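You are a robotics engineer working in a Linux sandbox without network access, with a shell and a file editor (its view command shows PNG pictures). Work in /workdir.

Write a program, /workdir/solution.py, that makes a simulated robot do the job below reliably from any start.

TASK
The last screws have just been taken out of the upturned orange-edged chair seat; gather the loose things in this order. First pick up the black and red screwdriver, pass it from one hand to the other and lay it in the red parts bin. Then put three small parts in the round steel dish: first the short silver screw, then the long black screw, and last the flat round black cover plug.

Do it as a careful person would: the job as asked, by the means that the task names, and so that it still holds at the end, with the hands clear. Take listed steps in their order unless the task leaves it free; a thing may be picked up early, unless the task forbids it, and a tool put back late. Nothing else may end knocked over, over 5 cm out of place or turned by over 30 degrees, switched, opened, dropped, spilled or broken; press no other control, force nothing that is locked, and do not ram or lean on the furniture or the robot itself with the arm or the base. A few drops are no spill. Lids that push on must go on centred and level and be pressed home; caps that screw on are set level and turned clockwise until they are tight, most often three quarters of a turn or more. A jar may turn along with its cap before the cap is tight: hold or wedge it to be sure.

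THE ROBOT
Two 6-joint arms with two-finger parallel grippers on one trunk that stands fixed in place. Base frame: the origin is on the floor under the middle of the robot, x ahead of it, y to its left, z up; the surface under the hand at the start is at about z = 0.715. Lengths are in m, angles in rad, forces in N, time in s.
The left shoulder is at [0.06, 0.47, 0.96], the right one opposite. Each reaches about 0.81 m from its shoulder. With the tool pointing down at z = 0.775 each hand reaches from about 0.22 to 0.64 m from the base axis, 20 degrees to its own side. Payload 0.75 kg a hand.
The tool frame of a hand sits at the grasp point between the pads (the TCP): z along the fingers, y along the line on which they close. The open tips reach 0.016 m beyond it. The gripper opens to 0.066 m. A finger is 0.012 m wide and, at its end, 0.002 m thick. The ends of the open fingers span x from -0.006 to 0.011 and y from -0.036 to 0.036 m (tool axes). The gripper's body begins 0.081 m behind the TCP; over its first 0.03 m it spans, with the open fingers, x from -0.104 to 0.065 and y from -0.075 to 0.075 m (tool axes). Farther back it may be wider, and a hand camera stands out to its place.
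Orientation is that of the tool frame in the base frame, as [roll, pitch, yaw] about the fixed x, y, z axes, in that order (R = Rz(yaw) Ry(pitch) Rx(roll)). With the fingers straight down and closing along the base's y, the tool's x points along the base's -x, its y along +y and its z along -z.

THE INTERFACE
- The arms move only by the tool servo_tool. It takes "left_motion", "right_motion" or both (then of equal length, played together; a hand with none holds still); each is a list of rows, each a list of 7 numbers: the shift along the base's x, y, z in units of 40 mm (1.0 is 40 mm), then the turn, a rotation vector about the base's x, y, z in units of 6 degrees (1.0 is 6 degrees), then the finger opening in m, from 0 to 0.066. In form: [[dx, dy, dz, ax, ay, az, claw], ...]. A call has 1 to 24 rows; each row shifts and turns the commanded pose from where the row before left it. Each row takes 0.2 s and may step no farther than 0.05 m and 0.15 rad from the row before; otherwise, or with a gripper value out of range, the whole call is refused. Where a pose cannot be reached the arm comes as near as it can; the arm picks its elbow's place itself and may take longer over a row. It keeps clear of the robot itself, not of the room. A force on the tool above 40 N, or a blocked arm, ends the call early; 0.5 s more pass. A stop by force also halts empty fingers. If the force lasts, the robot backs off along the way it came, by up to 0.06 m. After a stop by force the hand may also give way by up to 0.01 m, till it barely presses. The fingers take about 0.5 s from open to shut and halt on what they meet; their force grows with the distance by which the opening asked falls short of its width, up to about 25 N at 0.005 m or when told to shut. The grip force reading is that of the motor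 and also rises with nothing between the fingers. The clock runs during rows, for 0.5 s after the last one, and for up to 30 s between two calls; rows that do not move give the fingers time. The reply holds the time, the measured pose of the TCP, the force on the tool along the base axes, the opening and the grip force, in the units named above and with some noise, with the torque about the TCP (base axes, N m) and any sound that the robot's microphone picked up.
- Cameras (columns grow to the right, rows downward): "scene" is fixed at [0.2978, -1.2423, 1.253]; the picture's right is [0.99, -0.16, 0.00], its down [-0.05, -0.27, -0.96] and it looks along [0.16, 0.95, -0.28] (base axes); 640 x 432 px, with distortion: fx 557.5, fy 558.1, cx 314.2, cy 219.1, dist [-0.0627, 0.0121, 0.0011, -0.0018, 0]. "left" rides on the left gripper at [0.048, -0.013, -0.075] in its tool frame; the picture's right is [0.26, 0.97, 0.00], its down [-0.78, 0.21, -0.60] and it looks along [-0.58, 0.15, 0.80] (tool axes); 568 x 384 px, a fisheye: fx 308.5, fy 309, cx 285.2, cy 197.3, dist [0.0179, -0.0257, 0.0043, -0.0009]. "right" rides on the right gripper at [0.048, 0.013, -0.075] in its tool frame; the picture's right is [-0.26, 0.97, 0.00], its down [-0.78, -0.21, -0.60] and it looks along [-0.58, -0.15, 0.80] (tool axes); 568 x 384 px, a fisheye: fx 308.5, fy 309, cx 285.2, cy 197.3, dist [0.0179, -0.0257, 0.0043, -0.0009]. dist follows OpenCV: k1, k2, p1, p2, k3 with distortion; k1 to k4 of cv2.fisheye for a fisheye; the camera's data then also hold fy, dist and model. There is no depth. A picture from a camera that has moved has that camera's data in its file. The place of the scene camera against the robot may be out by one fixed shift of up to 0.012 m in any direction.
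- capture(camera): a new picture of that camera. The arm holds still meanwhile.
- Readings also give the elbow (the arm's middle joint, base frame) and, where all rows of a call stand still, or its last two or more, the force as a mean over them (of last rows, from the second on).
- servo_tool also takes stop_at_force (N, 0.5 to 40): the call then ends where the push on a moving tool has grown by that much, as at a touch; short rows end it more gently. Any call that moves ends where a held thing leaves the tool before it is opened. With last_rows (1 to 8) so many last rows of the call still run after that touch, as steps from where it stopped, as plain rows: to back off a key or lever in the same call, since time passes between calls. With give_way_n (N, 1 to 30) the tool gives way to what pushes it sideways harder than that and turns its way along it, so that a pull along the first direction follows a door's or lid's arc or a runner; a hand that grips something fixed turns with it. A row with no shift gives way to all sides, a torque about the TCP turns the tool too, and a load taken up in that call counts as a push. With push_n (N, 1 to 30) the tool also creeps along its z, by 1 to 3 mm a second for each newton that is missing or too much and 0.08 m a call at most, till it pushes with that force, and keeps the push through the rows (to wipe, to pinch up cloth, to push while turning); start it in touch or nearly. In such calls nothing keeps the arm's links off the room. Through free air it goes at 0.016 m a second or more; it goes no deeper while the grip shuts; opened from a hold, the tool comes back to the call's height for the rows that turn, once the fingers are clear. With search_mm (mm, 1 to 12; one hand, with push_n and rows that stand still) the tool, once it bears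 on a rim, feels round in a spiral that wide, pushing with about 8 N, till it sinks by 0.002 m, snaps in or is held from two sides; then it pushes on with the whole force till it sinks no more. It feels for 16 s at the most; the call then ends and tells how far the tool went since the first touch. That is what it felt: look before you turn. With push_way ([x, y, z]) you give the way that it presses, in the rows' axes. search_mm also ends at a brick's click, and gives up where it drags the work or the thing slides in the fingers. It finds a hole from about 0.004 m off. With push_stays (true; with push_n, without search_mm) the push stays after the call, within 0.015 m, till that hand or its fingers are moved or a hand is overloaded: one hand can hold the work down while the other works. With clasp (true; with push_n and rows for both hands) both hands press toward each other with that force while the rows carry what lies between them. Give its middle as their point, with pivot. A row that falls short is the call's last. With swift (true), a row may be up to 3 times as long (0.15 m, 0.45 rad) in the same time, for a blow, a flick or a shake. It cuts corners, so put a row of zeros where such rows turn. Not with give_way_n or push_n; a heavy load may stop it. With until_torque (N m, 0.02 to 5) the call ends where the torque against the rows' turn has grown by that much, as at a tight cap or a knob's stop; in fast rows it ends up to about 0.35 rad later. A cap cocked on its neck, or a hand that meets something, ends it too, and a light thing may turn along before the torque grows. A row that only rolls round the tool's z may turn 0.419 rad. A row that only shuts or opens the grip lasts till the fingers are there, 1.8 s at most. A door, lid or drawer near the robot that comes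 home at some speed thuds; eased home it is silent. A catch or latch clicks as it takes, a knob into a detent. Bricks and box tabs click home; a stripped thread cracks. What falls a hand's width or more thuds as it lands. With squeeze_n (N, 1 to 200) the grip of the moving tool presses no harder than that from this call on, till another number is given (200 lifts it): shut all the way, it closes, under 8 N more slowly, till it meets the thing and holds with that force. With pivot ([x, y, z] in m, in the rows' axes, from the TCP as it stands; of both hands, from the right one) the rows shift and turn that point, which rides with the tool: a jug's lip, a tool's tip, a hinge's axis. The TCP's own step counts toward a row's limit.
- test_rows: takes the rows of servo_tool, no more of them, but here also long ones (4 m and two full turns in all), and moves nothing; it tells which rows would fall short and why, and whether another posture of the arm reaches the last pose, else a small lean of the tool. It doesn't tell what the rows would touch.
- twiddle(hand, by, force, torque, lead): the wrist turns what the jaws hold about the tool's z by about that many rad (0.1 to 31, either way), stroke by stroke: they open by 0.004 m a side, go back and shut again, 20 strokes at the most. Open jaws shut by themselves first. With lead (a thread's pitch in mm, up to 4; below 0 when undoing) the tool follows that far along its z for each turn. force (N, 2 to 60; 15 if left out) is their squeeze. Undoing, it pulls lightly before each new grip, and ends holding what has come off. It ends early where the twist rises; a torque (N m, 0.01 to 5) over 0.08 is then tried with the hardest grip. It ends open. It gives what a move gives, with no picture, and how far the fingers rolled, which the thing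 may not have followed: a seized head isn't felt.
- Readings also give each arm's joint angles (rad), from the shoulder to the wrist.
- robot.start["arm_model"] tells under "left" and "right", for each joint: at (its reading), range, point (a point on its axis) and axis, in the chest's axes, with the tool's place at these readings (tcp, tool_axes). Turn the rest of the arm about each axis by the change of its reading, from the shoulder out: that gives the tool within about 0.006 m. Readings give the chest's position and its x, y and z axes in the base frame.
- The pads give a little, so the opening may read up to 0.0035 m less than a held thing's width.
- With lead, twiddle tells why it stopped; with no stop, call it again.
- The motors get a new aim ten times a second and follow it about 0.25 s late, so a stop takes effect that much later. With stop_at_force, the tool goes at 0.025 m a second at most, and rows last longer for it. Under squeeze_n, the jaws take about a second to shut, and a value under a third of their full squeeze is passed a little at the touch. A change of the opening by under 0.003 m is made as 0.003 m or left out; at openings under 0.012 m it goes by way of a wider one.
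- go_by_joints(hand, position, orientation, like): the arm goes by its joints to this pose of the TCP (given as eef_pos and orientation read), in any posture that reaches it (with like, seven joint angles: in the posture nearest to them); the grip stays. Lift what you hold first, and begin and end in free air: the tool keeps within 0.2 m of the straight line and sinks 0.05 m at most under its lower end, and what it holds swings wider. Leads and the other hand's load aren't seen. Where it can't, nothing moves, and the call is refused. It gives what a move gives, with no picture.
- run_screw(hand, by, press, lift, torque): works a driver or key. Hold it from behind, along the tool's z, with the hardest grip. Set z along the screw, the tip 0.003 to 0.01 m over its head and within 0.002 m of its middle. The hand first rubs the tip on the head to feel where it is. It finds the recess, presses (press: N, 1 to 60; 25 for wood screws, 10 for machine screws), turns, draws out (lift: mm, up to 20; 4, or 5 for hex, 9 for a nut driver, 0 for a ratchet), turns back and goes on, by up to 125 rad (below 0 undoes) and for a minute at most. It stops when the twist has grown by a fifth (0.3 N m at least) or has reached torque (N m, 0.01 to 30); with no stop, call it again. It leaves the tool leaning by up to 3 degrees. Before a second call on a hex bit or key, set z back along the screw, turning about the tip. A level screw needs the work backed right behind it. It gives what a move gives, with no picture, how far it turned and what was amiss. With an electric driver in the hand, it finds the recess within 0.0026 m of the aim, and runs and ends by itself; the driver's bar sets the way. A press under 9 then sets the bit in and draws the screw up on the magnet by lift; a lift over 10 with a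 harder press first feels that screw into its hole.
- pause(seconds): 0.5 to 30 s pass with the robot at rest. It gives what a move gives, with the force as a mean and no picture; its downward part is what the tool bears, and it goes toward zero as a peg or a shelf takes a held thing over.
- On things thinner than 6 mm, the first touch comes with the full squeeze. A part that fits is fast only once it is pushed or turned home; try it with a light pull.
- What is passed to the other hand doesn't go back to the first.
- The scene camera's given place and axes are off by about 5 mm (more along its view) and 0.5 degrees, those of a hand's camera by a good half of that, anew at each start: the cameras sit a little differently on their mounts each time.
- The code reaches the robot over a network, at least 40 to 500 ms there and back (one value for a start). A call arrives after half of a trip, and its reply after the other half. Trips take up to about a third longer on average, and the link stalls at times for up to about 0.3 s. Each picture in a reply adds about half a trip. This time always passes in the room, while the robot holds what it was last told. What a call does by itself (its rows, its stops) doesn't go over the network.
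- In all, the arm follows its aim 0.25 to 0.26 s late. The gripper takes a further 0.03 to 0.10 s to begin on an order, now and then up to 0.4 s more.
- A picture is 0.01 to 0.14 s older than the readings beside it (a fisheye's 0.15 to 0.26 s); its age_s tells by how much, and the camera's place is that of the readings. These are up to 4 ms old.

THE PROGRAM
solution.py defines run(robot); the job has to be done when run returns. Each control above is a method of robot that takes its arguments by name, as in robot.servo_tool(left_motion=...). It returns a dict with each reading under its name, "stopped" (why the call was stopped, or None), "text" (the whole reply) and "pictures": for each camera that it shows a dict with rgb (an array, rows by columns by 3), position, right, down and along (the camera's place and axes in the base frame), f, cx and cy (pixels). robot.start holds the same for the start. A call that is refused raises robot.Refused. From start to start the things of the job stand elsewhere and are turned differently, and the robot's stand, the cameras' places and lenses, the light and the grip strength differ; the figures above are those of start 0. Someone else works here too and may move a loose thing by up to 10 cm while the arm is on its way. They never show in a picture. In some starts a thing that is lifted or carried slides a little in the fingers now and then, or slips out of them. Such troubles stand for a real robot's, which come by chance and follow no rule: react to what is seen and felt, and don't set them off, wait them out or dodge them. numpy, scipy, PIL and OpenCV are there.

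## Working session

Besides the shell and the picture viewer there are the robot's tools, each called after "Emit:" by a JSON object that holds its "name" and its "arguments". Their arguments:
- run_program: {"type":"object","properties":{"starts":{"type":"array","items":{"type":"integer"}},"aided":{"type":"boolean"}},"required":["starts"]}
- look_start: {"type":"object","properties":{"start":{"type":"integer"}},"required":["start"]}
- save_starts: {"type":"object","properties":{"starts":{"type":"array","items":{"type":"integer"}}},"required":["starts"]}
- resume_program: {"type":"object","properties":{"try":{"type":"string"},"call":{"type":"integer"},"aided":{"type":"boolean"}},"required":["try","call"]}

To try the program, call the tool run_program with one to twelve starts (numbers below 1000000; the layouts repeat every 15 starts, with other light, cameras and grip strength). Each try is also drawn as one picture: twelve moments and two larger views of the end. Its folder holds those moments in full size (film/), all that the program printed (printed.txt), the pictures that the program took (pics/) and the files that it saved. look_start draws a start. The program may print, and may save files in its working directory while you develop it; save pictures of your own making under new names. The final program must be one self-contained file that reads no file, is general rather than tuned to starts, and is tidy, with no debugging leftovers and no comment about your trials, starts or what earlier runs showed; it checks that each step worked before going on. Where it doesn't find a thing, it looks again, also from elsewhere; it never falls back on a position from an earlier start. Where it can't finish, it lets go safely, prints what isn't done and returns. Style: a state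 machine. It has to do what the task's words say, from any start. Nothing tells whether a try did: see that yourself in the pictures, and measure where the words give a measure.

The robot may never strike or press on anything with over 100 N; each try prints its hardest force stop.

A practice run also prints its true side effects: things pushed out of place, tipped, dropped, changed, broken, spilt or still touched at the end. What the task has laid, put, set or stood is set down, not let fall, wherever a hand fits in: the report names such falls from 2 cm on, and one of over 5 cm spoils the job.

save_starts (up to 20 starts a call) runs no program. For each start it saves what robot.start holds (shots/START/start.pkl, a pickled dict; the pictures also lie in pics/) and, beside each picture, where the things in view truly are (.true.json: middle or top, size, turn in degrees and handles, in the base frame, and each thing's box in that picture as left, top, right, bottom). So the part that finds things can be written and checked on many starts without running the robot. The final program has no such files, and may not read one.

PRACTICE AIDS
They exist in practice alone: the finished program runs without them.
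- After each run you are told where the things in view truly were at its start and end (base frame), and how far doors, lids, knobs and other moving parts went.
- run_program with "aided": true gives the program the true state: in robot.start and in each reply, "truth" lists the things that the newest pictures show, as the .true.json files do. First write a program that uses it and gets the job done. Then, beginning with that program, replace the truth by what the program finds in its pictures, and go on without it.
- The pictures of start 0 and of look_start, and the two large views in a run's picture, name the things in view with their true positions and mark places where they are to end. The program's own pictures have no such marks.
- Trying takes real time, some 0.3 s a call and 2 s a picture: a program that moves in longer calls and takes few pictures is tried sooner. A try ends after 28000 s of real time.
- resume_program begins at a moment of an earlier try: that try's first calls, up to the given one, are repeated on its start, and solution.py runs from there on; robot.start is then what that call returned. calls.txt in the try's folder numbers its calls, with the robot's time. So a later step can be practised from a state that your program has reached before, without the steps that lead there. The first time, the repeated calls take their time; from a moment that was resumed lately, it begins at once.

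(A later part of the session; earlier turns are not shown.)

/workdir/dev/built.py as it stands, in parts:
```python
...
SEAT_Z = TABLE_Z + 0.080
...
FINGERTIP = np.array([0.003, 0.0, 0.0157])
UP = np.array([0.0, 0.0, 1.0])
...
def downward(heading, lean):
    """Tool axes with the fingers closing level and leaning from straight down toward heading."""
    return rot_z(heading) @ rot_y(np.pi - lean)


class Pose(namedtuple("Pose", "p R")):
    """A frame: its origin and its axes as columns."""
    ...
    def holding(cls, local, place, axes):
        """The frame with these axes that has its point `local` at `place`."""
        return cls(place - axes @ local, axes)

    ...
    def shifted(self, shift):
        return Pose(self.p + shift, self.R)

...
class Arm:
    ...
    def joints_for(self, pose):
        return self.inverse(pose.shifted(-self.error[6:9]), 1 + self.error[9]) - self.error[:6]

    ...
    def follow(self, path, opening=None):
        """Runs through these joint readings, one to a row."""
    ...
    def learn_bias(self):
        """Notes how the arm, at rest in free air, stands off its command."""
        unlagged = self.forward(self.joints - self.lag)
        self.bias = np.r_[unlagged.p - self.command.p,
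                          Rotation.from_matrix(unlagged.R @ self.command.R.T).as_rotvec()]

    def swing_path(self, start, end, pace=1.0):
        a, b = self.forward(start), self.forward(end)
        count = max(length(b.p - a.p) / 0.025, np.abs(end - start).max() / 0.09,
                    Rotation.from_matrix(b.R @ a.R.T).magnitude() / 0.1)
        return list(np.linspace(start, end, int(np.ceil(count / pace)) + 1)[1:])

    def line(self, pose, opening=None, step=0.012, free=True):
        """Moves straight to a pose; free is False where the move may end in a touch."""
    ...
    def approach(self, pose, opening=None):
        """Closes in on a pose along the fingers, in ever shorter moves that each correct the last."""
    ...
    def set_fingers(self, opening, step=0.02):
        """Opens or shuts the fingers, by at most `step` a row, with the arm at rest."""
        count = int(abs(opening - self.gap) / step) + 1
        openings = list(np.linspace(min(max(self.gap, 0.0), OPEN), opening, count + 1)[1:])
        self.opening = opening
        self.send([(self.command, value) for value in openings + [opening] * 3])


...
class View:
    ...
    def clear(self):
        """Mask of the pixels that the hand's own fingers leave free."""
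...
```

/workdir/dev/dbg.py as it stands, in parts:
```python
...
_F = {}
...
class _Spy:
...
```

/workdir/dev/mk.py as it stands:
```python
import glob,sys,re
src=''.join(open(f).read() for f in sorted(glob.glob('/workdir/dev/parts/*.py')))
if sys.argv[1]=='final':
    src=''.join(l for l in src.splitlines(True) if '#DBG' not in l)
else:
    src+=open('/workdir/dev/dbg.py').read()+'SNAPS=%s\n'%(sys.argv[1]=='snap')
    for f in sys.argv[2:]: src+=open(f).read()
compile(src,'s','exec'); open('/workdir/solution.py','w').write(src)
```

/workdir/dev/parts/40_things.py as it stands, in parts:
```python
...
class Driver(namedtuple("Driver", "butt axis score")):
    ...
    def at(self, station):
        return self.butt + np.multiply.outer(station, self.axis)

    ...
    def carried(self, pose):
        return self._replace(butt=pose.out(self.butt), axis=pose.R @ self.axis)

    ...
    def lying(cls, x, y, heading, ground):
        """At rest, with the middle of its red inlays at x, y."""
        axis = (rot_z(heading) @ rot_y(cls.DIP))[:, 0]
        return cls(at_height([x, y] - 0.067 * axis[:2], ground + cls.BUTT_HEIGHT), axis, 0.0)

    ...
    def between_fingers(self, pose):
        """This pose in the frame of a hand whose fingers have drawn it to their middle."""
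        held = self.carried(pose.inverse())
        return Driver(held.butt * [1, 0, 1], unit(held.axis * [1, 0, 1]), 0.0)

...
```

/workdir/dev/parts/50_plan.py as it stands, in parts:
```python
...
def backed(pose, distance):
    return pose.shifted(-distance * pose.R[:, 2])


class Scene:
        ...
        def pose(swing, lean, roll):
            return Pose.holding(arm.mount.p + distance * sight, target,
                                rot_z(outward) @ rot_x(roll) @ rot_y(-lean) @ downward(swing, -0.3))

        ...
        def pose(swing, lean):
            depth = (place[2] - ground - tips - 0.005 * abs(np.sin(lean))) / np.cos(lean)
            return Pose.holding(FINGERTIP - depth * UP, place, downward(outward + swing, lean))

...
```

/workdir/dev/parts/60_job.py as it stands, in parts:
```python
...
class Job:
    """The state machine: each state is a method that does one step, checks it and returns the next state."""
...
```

View /workdir/dev/m.png

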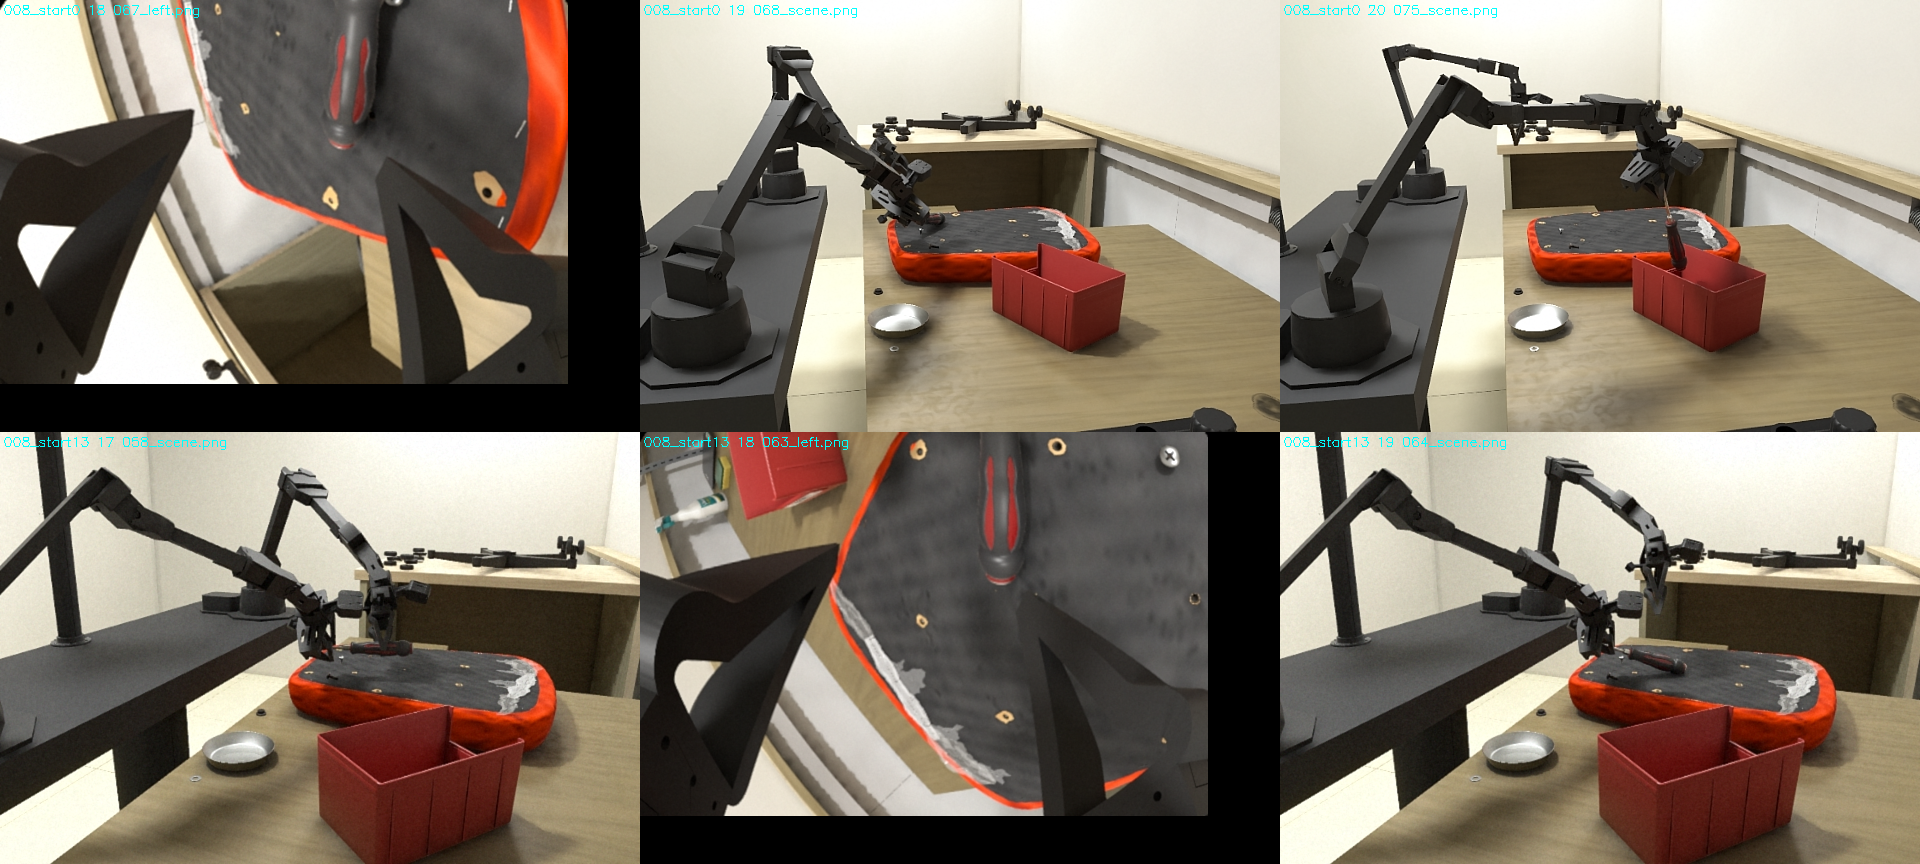

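```bash
cd /workdir/dev && cat > x1.py <<'EOF'
def run(robot):
    _F.clear(); job=Job(_Spy(robot)); a=job.left
    a.error=np.array([ -5. , 2. , -3.5, 0. , 30.3, -63.8, 3.6, -1.7, -0.7, 1.7, -0.3, 1. , 1.4])/1000
    def tr():
        return [t for t in robot.capture(camera='scene')['truth'] if 'driver' in t['name']][0]
    for s in (0.045,0.032,0.095,0.11,0.121,0.135):
        T=tr(); h=np.radians(T['yaw']); d=Driver.lying(*(np.array(T['centre'][:2])-0.05*np.array([np.cos(h),np.sin(h)])),h,SEAT_Z)
        p=d.at(s); pose=Pose.holding(FINGERTIP-(p[2]-SEAT_Z-0.003)*UP,p,downward(h+np.pi,0.2))
        a.follow(a.swing_path(a.joints,a.joints_for(backed(pose,0.06))),0.06); a.learn_bias(); a.approach(pose); a.set_fingers(0,0.006); g=a.gap
        held=d.between_fingers(a.pose)
        a.line(pose.shifted(0.07*UP)); T1=tr(); e1=np.array(T1['centre'])-held.carried(a.pose).place
        a.line(pose.shifted([0,0.08,0.07]),step=0.025); a.line(pose.shifted(0.07*UP),step=0.025); robot.pause(seconds=25); T2=tr(); e2=np.array(T2['centre'])-held.carried(a.pose).place
        print(s,'gap',g,a.gap,(e1*1000).round(),T1['tilt'],(e2*1000).round(),T2['tilt'],T2['foot_top_z'])
        a.line(pose.shifted(0.02*UP)); a.line(pose.shifted(0.002*UP),free=False); a.set_fingers(0.05,0.006); a.line(backed(pose,0.06))
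EOF
python mk.py snap x1.py; sed -n 26,30p ../runs/008_start13/calls.txt | cut -c1-100
```

```text
26 77.0 s servo_tool
27 77.6 s capture
28 82.5 s servo_tool
29 83.1 s capture
30 86.4 s servo_tool
```

Emit:
{"name": "resume_program", "arguments": {"try": "008_start13", "call": 28, "aided": true}}

```text
start 13: the program crashed; ended at 83 s after 0 calls; force stops 0; side effects: none; picture: runs/009_start13/film.png
truly, at the start (base frame, m): cross-head screwdriver middle [0.557, 0.268, 0.808], turned -172.0 degrees; parts bin middle [0.639, -0.237, 0.777], turned 139.0 degrees; short screw middle [0.391, 0.2, 0.802], turned -90.0 degrees; parts dish middle [0.32, -0.159, 0.727], turned 67.0 degrees; long screw middle [0.41, 0.08, 0.8], turned -90.0 degrees; cover plug middle [0.268, 0.033, 0.719], turned -166.0 degrees; front left wheel pair middle [0.4, 0.918, 0.964], turned to 0.0 degrees (shut 0.0, open 360.0); castor middle [0.423, 0.934, 0.965], turned -70.0 degrees; castor middle [0.343, 1.025, 0.965], turned -120.0 degrees; front right wheel pair middle [0.316, 1.032, 0.964], turned to 0.0 degrees (shut 0.0, open 360.0); front right castor hole middle [0.637, 0.903, 0.981], turned to 0.0 degrees (shut 0.0, open 360.0); washer middle [0.291, -0.25, 0.716], turned -90.0 degrees
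truly, at the end (base frame, m): cross-head screwdriver middle [0.557, 0.268, 0.808], turned -172.0 degrees; parts bin middle [0.639, -0.237, 0.777], turned 139.0 degrees; short screw middle [0.391, 0.2, 0.802], turned -90.0 degrees; parts dish middle [0.32, -0.159, 0.727], turned 67.0 degrees; long screw middle [0.41, 0.08, 0.8], turned -90.0 degrees; cover plug middle [0.268, 0.033, 0.719], turned -166.0 degrees; chair seat middle [0.575, 0.21, 0.763], turned -90.0 degrees; washer middle [0.291, -0.25, 0.716], turned -90.0 degrees; seat plate middle [0.645, -0.635, 0.746], turned -90.0 degrees
truly, parts that move: front left wheel pair turns from 0 (shut) to 360 (open) degrees: 0 at the start, 0 to 0 on the way, 0 at the end; front right wheel pair turns from 0 (shut) to 360 (open) degrees: 0 at the start, 0 to 0 on the way, 0 at the end; front right castor hole turns from 0 (shut) to 360 (open) degrees: 0 at the start, 0 to 0 on the way, 0 at the end
Traceback (most recent call last):
  File "solution.py", line 1482, in run
    _F.clear(); job=Job(_Spy(robot)); a=job.left
                    ~~~^^^^^^^^^^^^^
  File "solution.py", line 1157, in __init__
    self.left, self.right = self.arms = [Arm(robot, "left"), Arm(robot, "right")]
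                                         ~~~^^^^^^^^^^^^^^^
  File "solution.py", line 133, in __init__
    self.stated_mount = self.reading.inverse().then(stated_pose(robot.start["pictures"][side]))
                                                                ~~~~~~~~~~~~~~~~~~~~~~~^^^^^^
KeyError: 'left'
```

```bash
cd /workdir/dev && ls -la . parts && cat x1.py && cat mk.py && cat dbg.py && wc -l parts/*
```

```text
.:
total 253480
drwxr-xr-x 3 agent agent     4096 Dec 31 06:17 .
drwxr-xr-x 7 agent agent     4096 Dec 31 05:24 ..
-rw-r--r-- 1 agent agent     5707 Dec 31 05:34 ba0.py
-rw-r--r-- 1 agent agent    71789 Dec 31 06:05 built.py
-rw-r--r-- 1 agent agent 23173598 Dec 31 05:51 cal_1.pkl
-rw-r--r-- 1 agent agent 23170744 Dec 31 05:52 cal_12.pkl
-rw-r--r-- 1 agent agent 23161945 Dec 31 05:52 cal_3.pkl
-rw-r--r-- 1 agent agent 25129173 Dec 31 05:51 cal_5.pkl
-rw-r--r-- 1 agent agent 21187590 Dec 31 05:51 cal_6.pkl
-rw-r--r-- 1 agent agent 25131946 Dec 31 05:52 cal_9.pkl
-rw-r--r-- 1 agent agent     2566 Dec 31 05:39 collect.py
-rw-r--r-- 1 agent agent     2391 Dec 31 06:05 dbg.py
-rw-r--r-- 1 agent agent     1254 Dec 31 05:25 e1.py
-rw-r--r-- 1 agent agent     1157 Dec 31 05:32 e2.py
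-rw-r--r-- 1 agent agent     2011 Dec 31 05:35 e3.py
-rw-r--r-- 1 agent agent     1411 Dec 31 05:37 e4.py
-rw-r--r-- 1 agent agent      419 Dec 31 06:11 ed.py
-rw-r--r-- 1 agent agent     3008 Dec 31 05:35 fing.py
-rw-r--r-- 1 agent agent  2954526 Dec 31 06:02 gb_co.pkl
-rw-r--r-- 1 agent agent  7552476 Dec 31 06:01 gb_lo.pkl
-rw-r--r-- 1 agent agent  6865917 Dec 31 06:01 gb_sh.pkl
-rw-r--r-- 1 agent agent     1785 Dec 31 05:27 kin.py
-rwxr-xr-x 1 agent agent      236 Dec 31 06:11 lg.sh
-rw-r--r-- 1 agent agent      749 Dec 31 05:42 load.py
-rw-r--r-- 1 agent agent  2043259 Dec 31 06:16 m.png
-rw-r--r-- 1 agent agent  2544992 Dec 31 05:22 m_left0.png
-rw-r--r-- 1 agent agent  2524644 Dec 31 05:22 m_left1.png
-rw-r--r-- 1 agent agent  2566967 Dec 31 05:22 m_right0.png
-rw-r--r-- 1 agent agent  2465735 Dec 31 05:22 m_right1.png
-rw-r--r-- 1 agent agent  3284541 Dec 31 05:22 m_scene0.png
-rw-r--r-- 1 agent agent  3449174 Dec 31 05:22 m_scene1.png
-rw-r--r-- 1 agent agent      395 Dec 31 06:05 mk.py
-rw-r--r-- 1 agent agent      833 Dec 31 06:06 o1.txt
-rw-r--r-- 1 agent agent      865 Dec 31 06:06 o2.txt
drwxr-xr-x 2 agent agent     4096 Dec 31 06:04 parts
-rw-r--r-- 1 agent agent      427 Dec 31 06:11 pics.py
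-rw-r--r-- 1 agent agent      555 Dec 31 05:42 t1.py
-rw-r--r-- 1 agent agent     1552 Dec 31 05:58 t10.py
-rw-r--r-- 1 agent agent     1433 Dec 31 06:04 t11.py
-rw-r--r-- 1 agent agent      257 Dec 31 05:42 t2.py
-rw-r--r-- 1 agent agent      600 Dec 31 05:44 t3.py
-rw-r--r-- 1 agent agent     1567 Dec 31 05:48 t4.py
-rw-r--r-- 1 agent agent      539 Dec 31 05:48 t5.py
-rw-r--r-- 1 agent agent      668 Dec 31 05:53 t6.py
-rw-r--r-- 1 agent agent     1120 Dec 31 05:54 t7.py
-rw-r--r-- 1 agent agent     1033 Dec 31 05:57 t8.py
-rw-r--r-- 1 agent agent      864 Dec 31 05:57 t9.py
-rw-r--r-- 1 agent agent 41207924 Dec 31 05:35 true_005_start14.pkl
-rw-r--r-- 1 agent agent 39347798 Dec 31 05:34 true_005_start9.pkl
-rw-r--r-- 1 agent agent      860 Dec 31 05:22 truth.py
-rw-r--r-- 1 agent agent     1628 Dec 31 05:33 util.py
-rw-r--r-- 1 agent agent     1264 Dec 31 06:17 x1.py
-rw-r--r-- 1 agent agent  1554358 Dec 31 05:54 z.png

parts:
total 100
drwxr-xr-x 2 agent agent  4096 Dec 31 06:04 .
drwxr-xr-x 3 agent agent  4096 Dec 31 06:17 ..
-rw-r--r-- 1 agent agent  2791 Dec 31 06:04 00_head.py
-rw-r--r-- 1 agent agent  8888 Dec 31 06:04 10_arm.py
-rw-r--r-- 1 agent agent  6019 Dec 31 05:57 20_view.py
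-rw-r--r-- 1 agent agent  2062 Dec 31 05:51 25_seat.py
-rw-r--r-- 1 agent agent  8441 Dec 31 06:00 30_calib.py
-rw-r--r-- 1 agent agent 17074 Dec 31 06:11 40_things.py
-rw-r--r-- 1 agent agent 13115 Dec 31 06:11 50_plan.py
-rw-r--r-- 1 agent agent 13520 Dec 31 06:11 60_job.py
def run(robot):
    _F.clear(); job=Job(_Spy(robot)); a=job.left
    a.error=np.array([ -5. , 2. , -3.5, 0. , 30.3, -63.8, 3.6, -1.7, -0.7, 1.7, -0.3, 1. , 1.4])/1000
    def tr():
        return [t for t in robot.capture(camera='scene')['truth'] if 'driver' in t['name']][0]
    for s in (0.045,0.032,0.095,0.11,0.121,0.135):
        T=tr(); h=np.radians(T['yaw']); d=Driver.lying(*(np.array(T['centre'][:2])-0.05*np.array([np.cos(h),np.sin(h)])),h,SEAT_Z)
        p=d.at(s); pose=Pose.holding(FINGERTIP-(p[2]-SEAT_Z-0.003)*UP,p,downward(h+np.pi,0.2))
        a.follow(a.swing_path(a.joints,a.joints_for(backed(pose,0.06))),0.06); a.learn_bias(); a.approach(pose); a.set_fingers(0,0.006); g=a.gap
        held=d.between_fingers(a.pose)
        a.line(pose.shifted(0.07*UP)); T1=tr(); e1=np.array(T1['centre'])-held.carried(a.pose).place
        a.line(pose.shifted([0,0.08,0.07]),step=0.025); a.line(pose.shifted(0.07*UP),step=0.025); robot.pause(seconds=25); T2=tr(); e2=np.array(T2['centre'])-held.carried(a.pose).place
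        print(s,'gap',g,a.gap,(e1*1000).round(),T1['tilt'],(e2*1000).round(),T2['tilt'],T2['foot_top_z'])
        a.line(pose.shifted(0.02*UP)); a.line(pose.shifted(0.002*UP),free=False); a.set_fingers(0.05,0.006); a.line(backed(pose,0.06))
import glob,sys,re
src=''.join(open(f).read() for f in sorted(glob.glob('/workdir/dev/parts/*.py')))
if sys.argv[1]=='final':
    src=''.join(l for l in src.splitlines(True) if '#DBG' not in l)
else:
    src+=open('/workdir/dev/dbg.py').read()+'SNAPS=%s\n'%(sys.argv[1]=='snap')
    for f in sys.argv[2:]: src+=open(f).read()
compile(src,'s','exec'); open('/workdir/solution.py','w').write(src)


import pickle as _pk, time as _tm, traceback as _tb
np.set_printoptions(precision=4, suppress=True, linewidth=200)
_F = {}
def LOG(*a):
    if 'f' not in _F: _F['f'] = open('log.txt', 'w')
    print(f"[{_F.get('n',0)} {_F.get('t',0):.0f}]", *a, file=_F['f'], flush=True)
def SNAP(job, tag):
    if not SNAPS: return
    r = job.robot.capture(camera='scene')
    name = {'screwdriver': 'cross-head screwdriver', 'short silver screw': 'short screw', 'long black screw': 'long screw', 'cover plug': 'cover plug'}[job.todo[0].name]
    T = [(t['centre'], t['yaw'], t['tilt'], t['foot_top_z']) for t in r.get('truth', []) if t['name'] == name]
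    ex = ''
    if isinstance(job.held, Driver):
        d = job.held.carried(job.arm.pose); ex = (d.place, round(np.degrees(bearing(d.axis))), round(np.degrees(np.arcsin(d.axis[2]))))
    LOG('SNAP', tag, 'tcp', job.arm.pose.p, 'gap', job.arm.gap, 'true', T, 'believed', ex)
class _Spy:
    def __init__(s, robot): s.r, s.start, s.Refused = robot, robot.start, robot.Refused
    def __getattr__(s, k):
        def call(**kw):
            r = getattr(s.r, k)(**kw); _F['n'] = _F.get('n', 0) + 1; _F['t'] = r.get('time', _F.get('t', 0))
            if k == 'servo_tool':
                side = 'left' if 'left_motion' in kw else 'right'
                extra = [l for l in r['text'].split('\n') if l and not l.startswith(('left_', 'right_', 'time', 'chest'))]
                _F.setdefault('calls', []).append((_F['n'], side, kw, {a: b for a, b in r.items() if a not in ('pictures',)}))
                if r['stopped'] or any(w in ' '.join(extra) for w in ('reach', 'ound', 'thud')): LOG('!!', r['stopped'], extra, r[side + '_contact_force'])
            return r
        return call
def run(robot):
    _F.clear()
    job = Job(_Spy(robot)); t = _tm.process_time()
    try: job.run()
    except SystemExit: pass
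    except Exception: LOG(_tb.format_exc()); print(_tb.format_exc()[-600:])
    LOG('END cpu', round(_tm.process_time() - t), [(a.error * 1000).round(1) for a in job.arms])
    views = job.calibration.views if job.calibration else []
    _pk.dump(dict(start=robot.start, calls=_F.get('calls'), arms={a.side: (a.error, tuple(a.mount)) for a in job.arms},
                  views=[(v.arm.side, {k: (tuple(x) if k == 'camera' else x) for k, x in v.__dict__.items() if k not in ('arm', 'patterns')}) for v in views]), open('dump.pkl', 'wb'))
  103 parts/00_head.py
  165 parts/10_arm.py
  134 parts/20_view.py
   37 parts/25_seat.py
  143 parts/30_calib.py
  313 parts/40_things.py
  241 parts/50_plan.py
  304 parts/60_job.py
 1440 total
```

```bash
cd /workdir/dev && cat parts/00_head.py parts/10_arm.py
```

```text
"""Clears the upturned chair seat.

The screwdriver goes from the left hand to the right one and into the red bin; then the short
screw, the long screw and the cover plug go into the steel dish. Everything is found with the
hand cameras, which are calibrated on the way against the fingers and against each other.
Lengths are in m, angles in rad, places in the base frame.
"""
import itertools
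from collections import Counter, namedtuple

import cv2
import numpy as np
from scipy.ndimage import map_coordinates
from scipy.optimize import differential_evolution, least_squares, minimize
from scipy.sparse import csr_matrix
from scipy.spatial.distance import cdist
from scipy.spatial.transform import Rotation

TABLE_Z = 0.715
SEAT_Z = TABLE_Z + 0.080
OPEN = 0.066
FINGERTIP = np.array([0.003, 0.0, 0.0157])
UP = np.array([0.0, 0.0, 1.0])
NO_LOAD = np.zeros((0, 4))
LOG=lambda *a: print(*a)  #DBG


class Trouble(Exception):
    """A step did not work out."""


# ---------------------------------------------------------------- geometry

def rot_x(angle):
    c, s = np.cos(angle), np.sin(angle)
    return np.array([[1, 0, 0], [0, c, -s], [0, s, c]])


def rot_y(angle):
    c, s = np.cos(angle), np.sin(angle)
    return np.array([[c, 0, s], [0, 1, 0], [-s, 0, c]])


def rot_z(angle):
    c, s = np.cos(angle), np.sin(angle)
    return np.array([[c, -s, 0], [s, c, 0], [0, 0, 1]])


def turn(vector):
    return cv2.Rodrigues(np.asarray(vector, float))[0]


def length(vectors):
    return np.linalg.norm(vectors, axis=-1)


def unit(vectors):
    return vectors / length(vectors)[..., None]


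def bearing(vector):
    return np.arctan2(vector[1], vector[0])


def wrap(angle):
    return (angle + np.pi) % (2 * np.pi) - np.pi


def at_height(xy, z):
    xy = np.asarray(xy, float)[..., :2]
    return np.concatenate([xy, np.full(xy.shape[:-1] + (1,), z)], axis=-1)


def downward(heading, lean):
    """Tool axes with the fingers closing level and leaning from straight down toward heading."""
    return rot_z(heading) @ rot_y(np.pi - lean)


class Pose(namedtuple("Pose", "p R")):
    """A frame: its origin and its axes as columns."""

    @classmethod
    def holding(cls, local, place, axes):
        """The frame with these axes that has its point `local` at `place`."""
        return cls(place - axes @ local, axes)

    def out(self, local):
        return self.p + local @ self.R.T

    def into(self, points):
        return (points - self.p) @ self.R

    def then(self, inner):
        return Pose(self.out(inner.p), self.R @ inner.R)

    def inverse(self):
        return Pose(-self.p @ self.R, self.R.T)

    def shifted(self, shift):
        return Pose(self.p + shift, self.R)

    def nudged(self, step):
        return Pose(self.p + step[:3], turn(step[3:]) @ self.R)


# ---------------------------------------------------------------- arms

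def stated_pose(picture):
    axes = np.array([picture["right"], picture["down"], picture["along"]]).T
    return Pose(np.array(picture["position"]), Rotation.from_matrix(axes).as_matrix())


class Arm:
    """One arm: its kinematics, what is known of their errors, and moves that allow for friction."""

    # Joint zeros (6), place of the shoulder (3), scale of the links (1), turn of the camera (3).
    ERROR_SPREAD = np.r_[0.008, 0.008, 0.01, 0.04, 0.04, 0.05, [0.0025] * 3, 0.006, [0.004] * 3]
    STRAIGHTEST_ELBOW = 0.5

    def __init__(self, robot, side):
        self.robot, self.side = robot, side
        model = robot.start["arm_model"][side]
        _, shoulder, _, elbow, _, wrist, _ = np.array(model["point"])
        self.mirror = np.sign(model["axis"][0][2])
        self.shoulder = shoulder + robot.start["chest position"]
        self.upper, self.fore = length(elbow - shoulder), length(wrist - elbow)
        self.hand = length(model["tcp"] - wrist)
        self.crook = np.arccos((elbow - shoulder)[2] / self.upper) - model["at"][1]
        self.lowest, self.highest = (np.delete(model["range"], 2, axis=0) + [0.1, -0.1]).T
        self.lowest[2], self.lowest[4] = self.STRAIGHTEST_ELBOW, 0.2
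        self.error = np.zeros(len(self.ERROR_SPREAD))
        self.read(robot.start)
        self.stated_mount = self.reading.inverse().then(stated_pose(robot.start["pictures"][side]))
        self.mount = self.stated_mount
        self.command, self.opening, self.load = self.reading, OPEN, NO_LOAD
        self.lag, self.bias = np.zeros(6), np.zeros(6)

    def read(self, reply):
        axes = Rotation.from_euler("xyz", reply[self.side + "_orientation"]).as_matrix()
        self.reading = Pose(np.array(reply[self.side + "_eef_pos"]), axes)
        self.joints = self.inverse(self.reading)
        self.gap = reply[self.side + "_finger_gap"]

    def elbow_and_wrist(self, q, scale=1.0):
        waist = rot_z(self.mirror * q[0])
        elbow = self.shoulder + scale * self.upper * waist @ rot_y(q[1] + self.crook)[:, 2]
        return elbow, elbow + scale * self.fore * waist @ rot_y(q[1] + q[2])[:, 2]

    def forward(self, q, scale=1.0):
        axes = (rot_z(self.mirror * q[0]) @ rot_y(q[1] + q[2]) @ rot_z(self.mirror * q[3])
                @ rot_y(q[4]) @ rot_z(self.mirror * q[5]))
        return Pose(self.elbow_and_wrist(q, scale)[1] + self.hand * axes[:, 2], axes)

    def inverse(self, pose, scale=1.0):
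        wrist = (pose.p - self.hand * pose.R[:, 2] - self.shoulder) / scale
        cosine = (wrist @ wrist - self.upper ** 2 - self.fore ** 2) / (2 * self.upper * self.fore)
        bend = np.arccos(np.clip(cosine, -1, 1))
        pitch = (np.arctan2(length(wrist[:2]), wrist[2])
                 - np.arctan2(self.fore * np.sin(bend), self.upper + self.fore * np.cos(bend)))
        rest = (rot_z(bearing(wrist)) @ rot_y(pitch + bend)).T @ pose.R
        return np.array([self.mirror * bearing(wrist), pitch - self.crook, bend + self.crook,
                         self.mirror * bearing(rest[:, 2]), np.arccos(np.clip(rest[2, 2], -1, 1)),
                         self.mirror * np.arctan2(rest[2, 1], -rest[2, 0])])

    def true_pose(self, joints, error=None):
        """Where the tool really is at these joint readings."""
        error = self.error if error is None else error
        return self.forward(joints + error[:6], 1 + error[9]).shifted(error[6:9])

    def joints_for(self, pose):
        return self.inverse(pose.shifted(-self.error[6:9]), 1 + self.error[9]) - self.error[:6]

    def room(self, pose):
        """How far the nearest joint is from its end at this pose; below zero it is out of reach."""
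        q = self.joints_for(pose)
        beyond = length(pose.p - self.hand * pose.R[:, 2] - self.shoulder) - self.upper - self.fore
        return min((q - self.lowest).min(), (self.highest - q).min()) - 10 * max(beyond, 0.0)

    @property
    def pose(self):
        return self.true_pose(self.joints)

    def load_at(self, pose):
        """Balls (x, y, z, radius) that cover what the hand holds."""
        return np.column_stack([pose.out(self.load[:, :3]), self.load[:, 3]])

    def bearing_to(self, place):
        return bearing(place[:2] - self.shoulder[:2])

    def lag_after(self, lag, step, q):
        """How far friction leaves each joint from its command after a step toward q."""
        reach = length((self.elbow_and_wrist(q)[1] + self.forward(q).p)[:2] / 2 - self.shoulder[:2])
        ahead = np.array([-0.0015, 0.0, -0.004, 0.0, -0.002, 0.0])
        back = np.array([0.0015, max(0.085 * reach - 0.014, 0.0), 0.004, 0.0, 0.002, 0.0])
        return np.where(np.abs(step) < 0.0008, lag, np.where(step > 0, ahead, back))

    def follow(self, path, opening=None):
        """Runs through these joint readings, one to a row."""
        if opening is not None:
            self.opening = opening
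        commands, before = [], self.joints
        for q in path:
            self.lag, before = self.lag_after(self.lag, q - before, q), q
            aim = self.inverse(self.forward(q - self.lag).nudged(-self.bias))
            commands.append(self.forward(np.clip(aim, self.lowest - [0.08, 0.08, 0.2, 0.08, 0.15, 0.08],
                                                 self.highest + 0.08)))
        self.send([(pose, self.opening) for pose in commands + commands[-1:] * 3])

    def send(self, steps):
        """Plays commanded poses and openings; raises Trouble if the robot ends a call early."""
        for first in range(0, len(steps), 24):
            rows = []
            for pose, opening in steps[first:first + 24]:
                shift = pose.p - self.command.p
                twist = Rotation.from_matrix(pose.R @ self.command.R.T).as_rotvec()
                step = np.r_[shift, twist] / max(1, length(shift) / 0.049, length(twist) / 0.148)
                rows.append([*(step[:3] / 0.04), *(np.degrees(step[3:]) / 6), float(opening)])
                self.command = self.command.nudged(step)
            reply = self.robot.servo_tool(**{self.side + "_motion": rows})
            self.read(reply)
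            if reply["stopped"] or length(self.reading.p - self.command.p) > 0.06:
                self.command, self.lag, self.bias = self.reading, np.zeros(6), np.zeros(6)
                raise Trouble(f"the {self.side} arm stopped short ({reply['stopped']})")

    def learn_bias(self):
        """Notes how the arm, at rest in free air, stands off its command."""
        unlagged = self.forward(self.joints - self.lag)
        self.bias = np.r_[unlagged.p - self.command.p,
                          Rotation.from_matrix(unlagged.R @ self.command.R.T).as_rotvec()]

    def swing_path(self, start, end, pace=1.0):
        a, b = self.forward(start), self.forward(end)
        count = max(length(b.p - a.p) / 0.025, np.abs(end - start).max() / 0.09,
                    Rotation.from_matrix(b.R @ a.R.T).magnitude() / 0.1)
        return list(np.linspace(start, end, int(np.ceil(count / pace)) + 1)[1:])

    def line(self, pose, opening=None, step=0.012, free=True):
        """Moves straight to a pose; free is False where the move may end in a touch."""
        start = self.pose
        way = np.r_[pose.p - start.p, Rotation.from_matrix(pose.R @ start.R.T).as_rotvec()]
        count = int(max(length(way[:3]) / step, length(way[3:]) / 0.08)) + 1
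        self.follow([self.joints_for(start.nudged(way * (k + 1) / count)) for k in range(count)], opening)
        if free:
            self.learn_bias()

    def settle(self, pose, within=0.0015, opening=None, step=0.012):
        """Moves straight to a pose and corrects until the readings agree with it."""
        for _ in range(4):
            self.line(pose, opening, step)
            if length(self.pose.p - pose.p) < within:
                return

    def approach(self, pose, opening=None):
        """Closes in on a pose along the fingers, in ever shorter moves that each correct the last."""
        for distance, step in ((0.03, 0.012), (0.01, 0.006), (0.0, 0.004)):
            self.line(pose.shifted(-distance * pose.R[:, 2]), opening, step)
            LOG('approach',distance,((self.pose.p-pose.shifted(-distance * pose.R[:, 2]).p)*1000).round(1))  #DBG
        for _ in range(2):
            if length(self.pose.p - pose.p) > 0.002:
                self.line(pose)
                LOG('approach +',((self.pose.p-pose.p)*1000).round(1))  #DBG

    def set_fingers(self, opening, step=0.02):
        """Opens or shuts the fingers, by at most `step` a row, with the arm at rest."""
        count = int(abs(opening - self.gap) / step) + 1
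        openings = list(np.linspace(min(max(self.gap, 0.0), OPEN), opening, count + 1)[1:])
        self.opening = opening
        self.send([(self.command, value) for value in openings + [opening] * 3])
```

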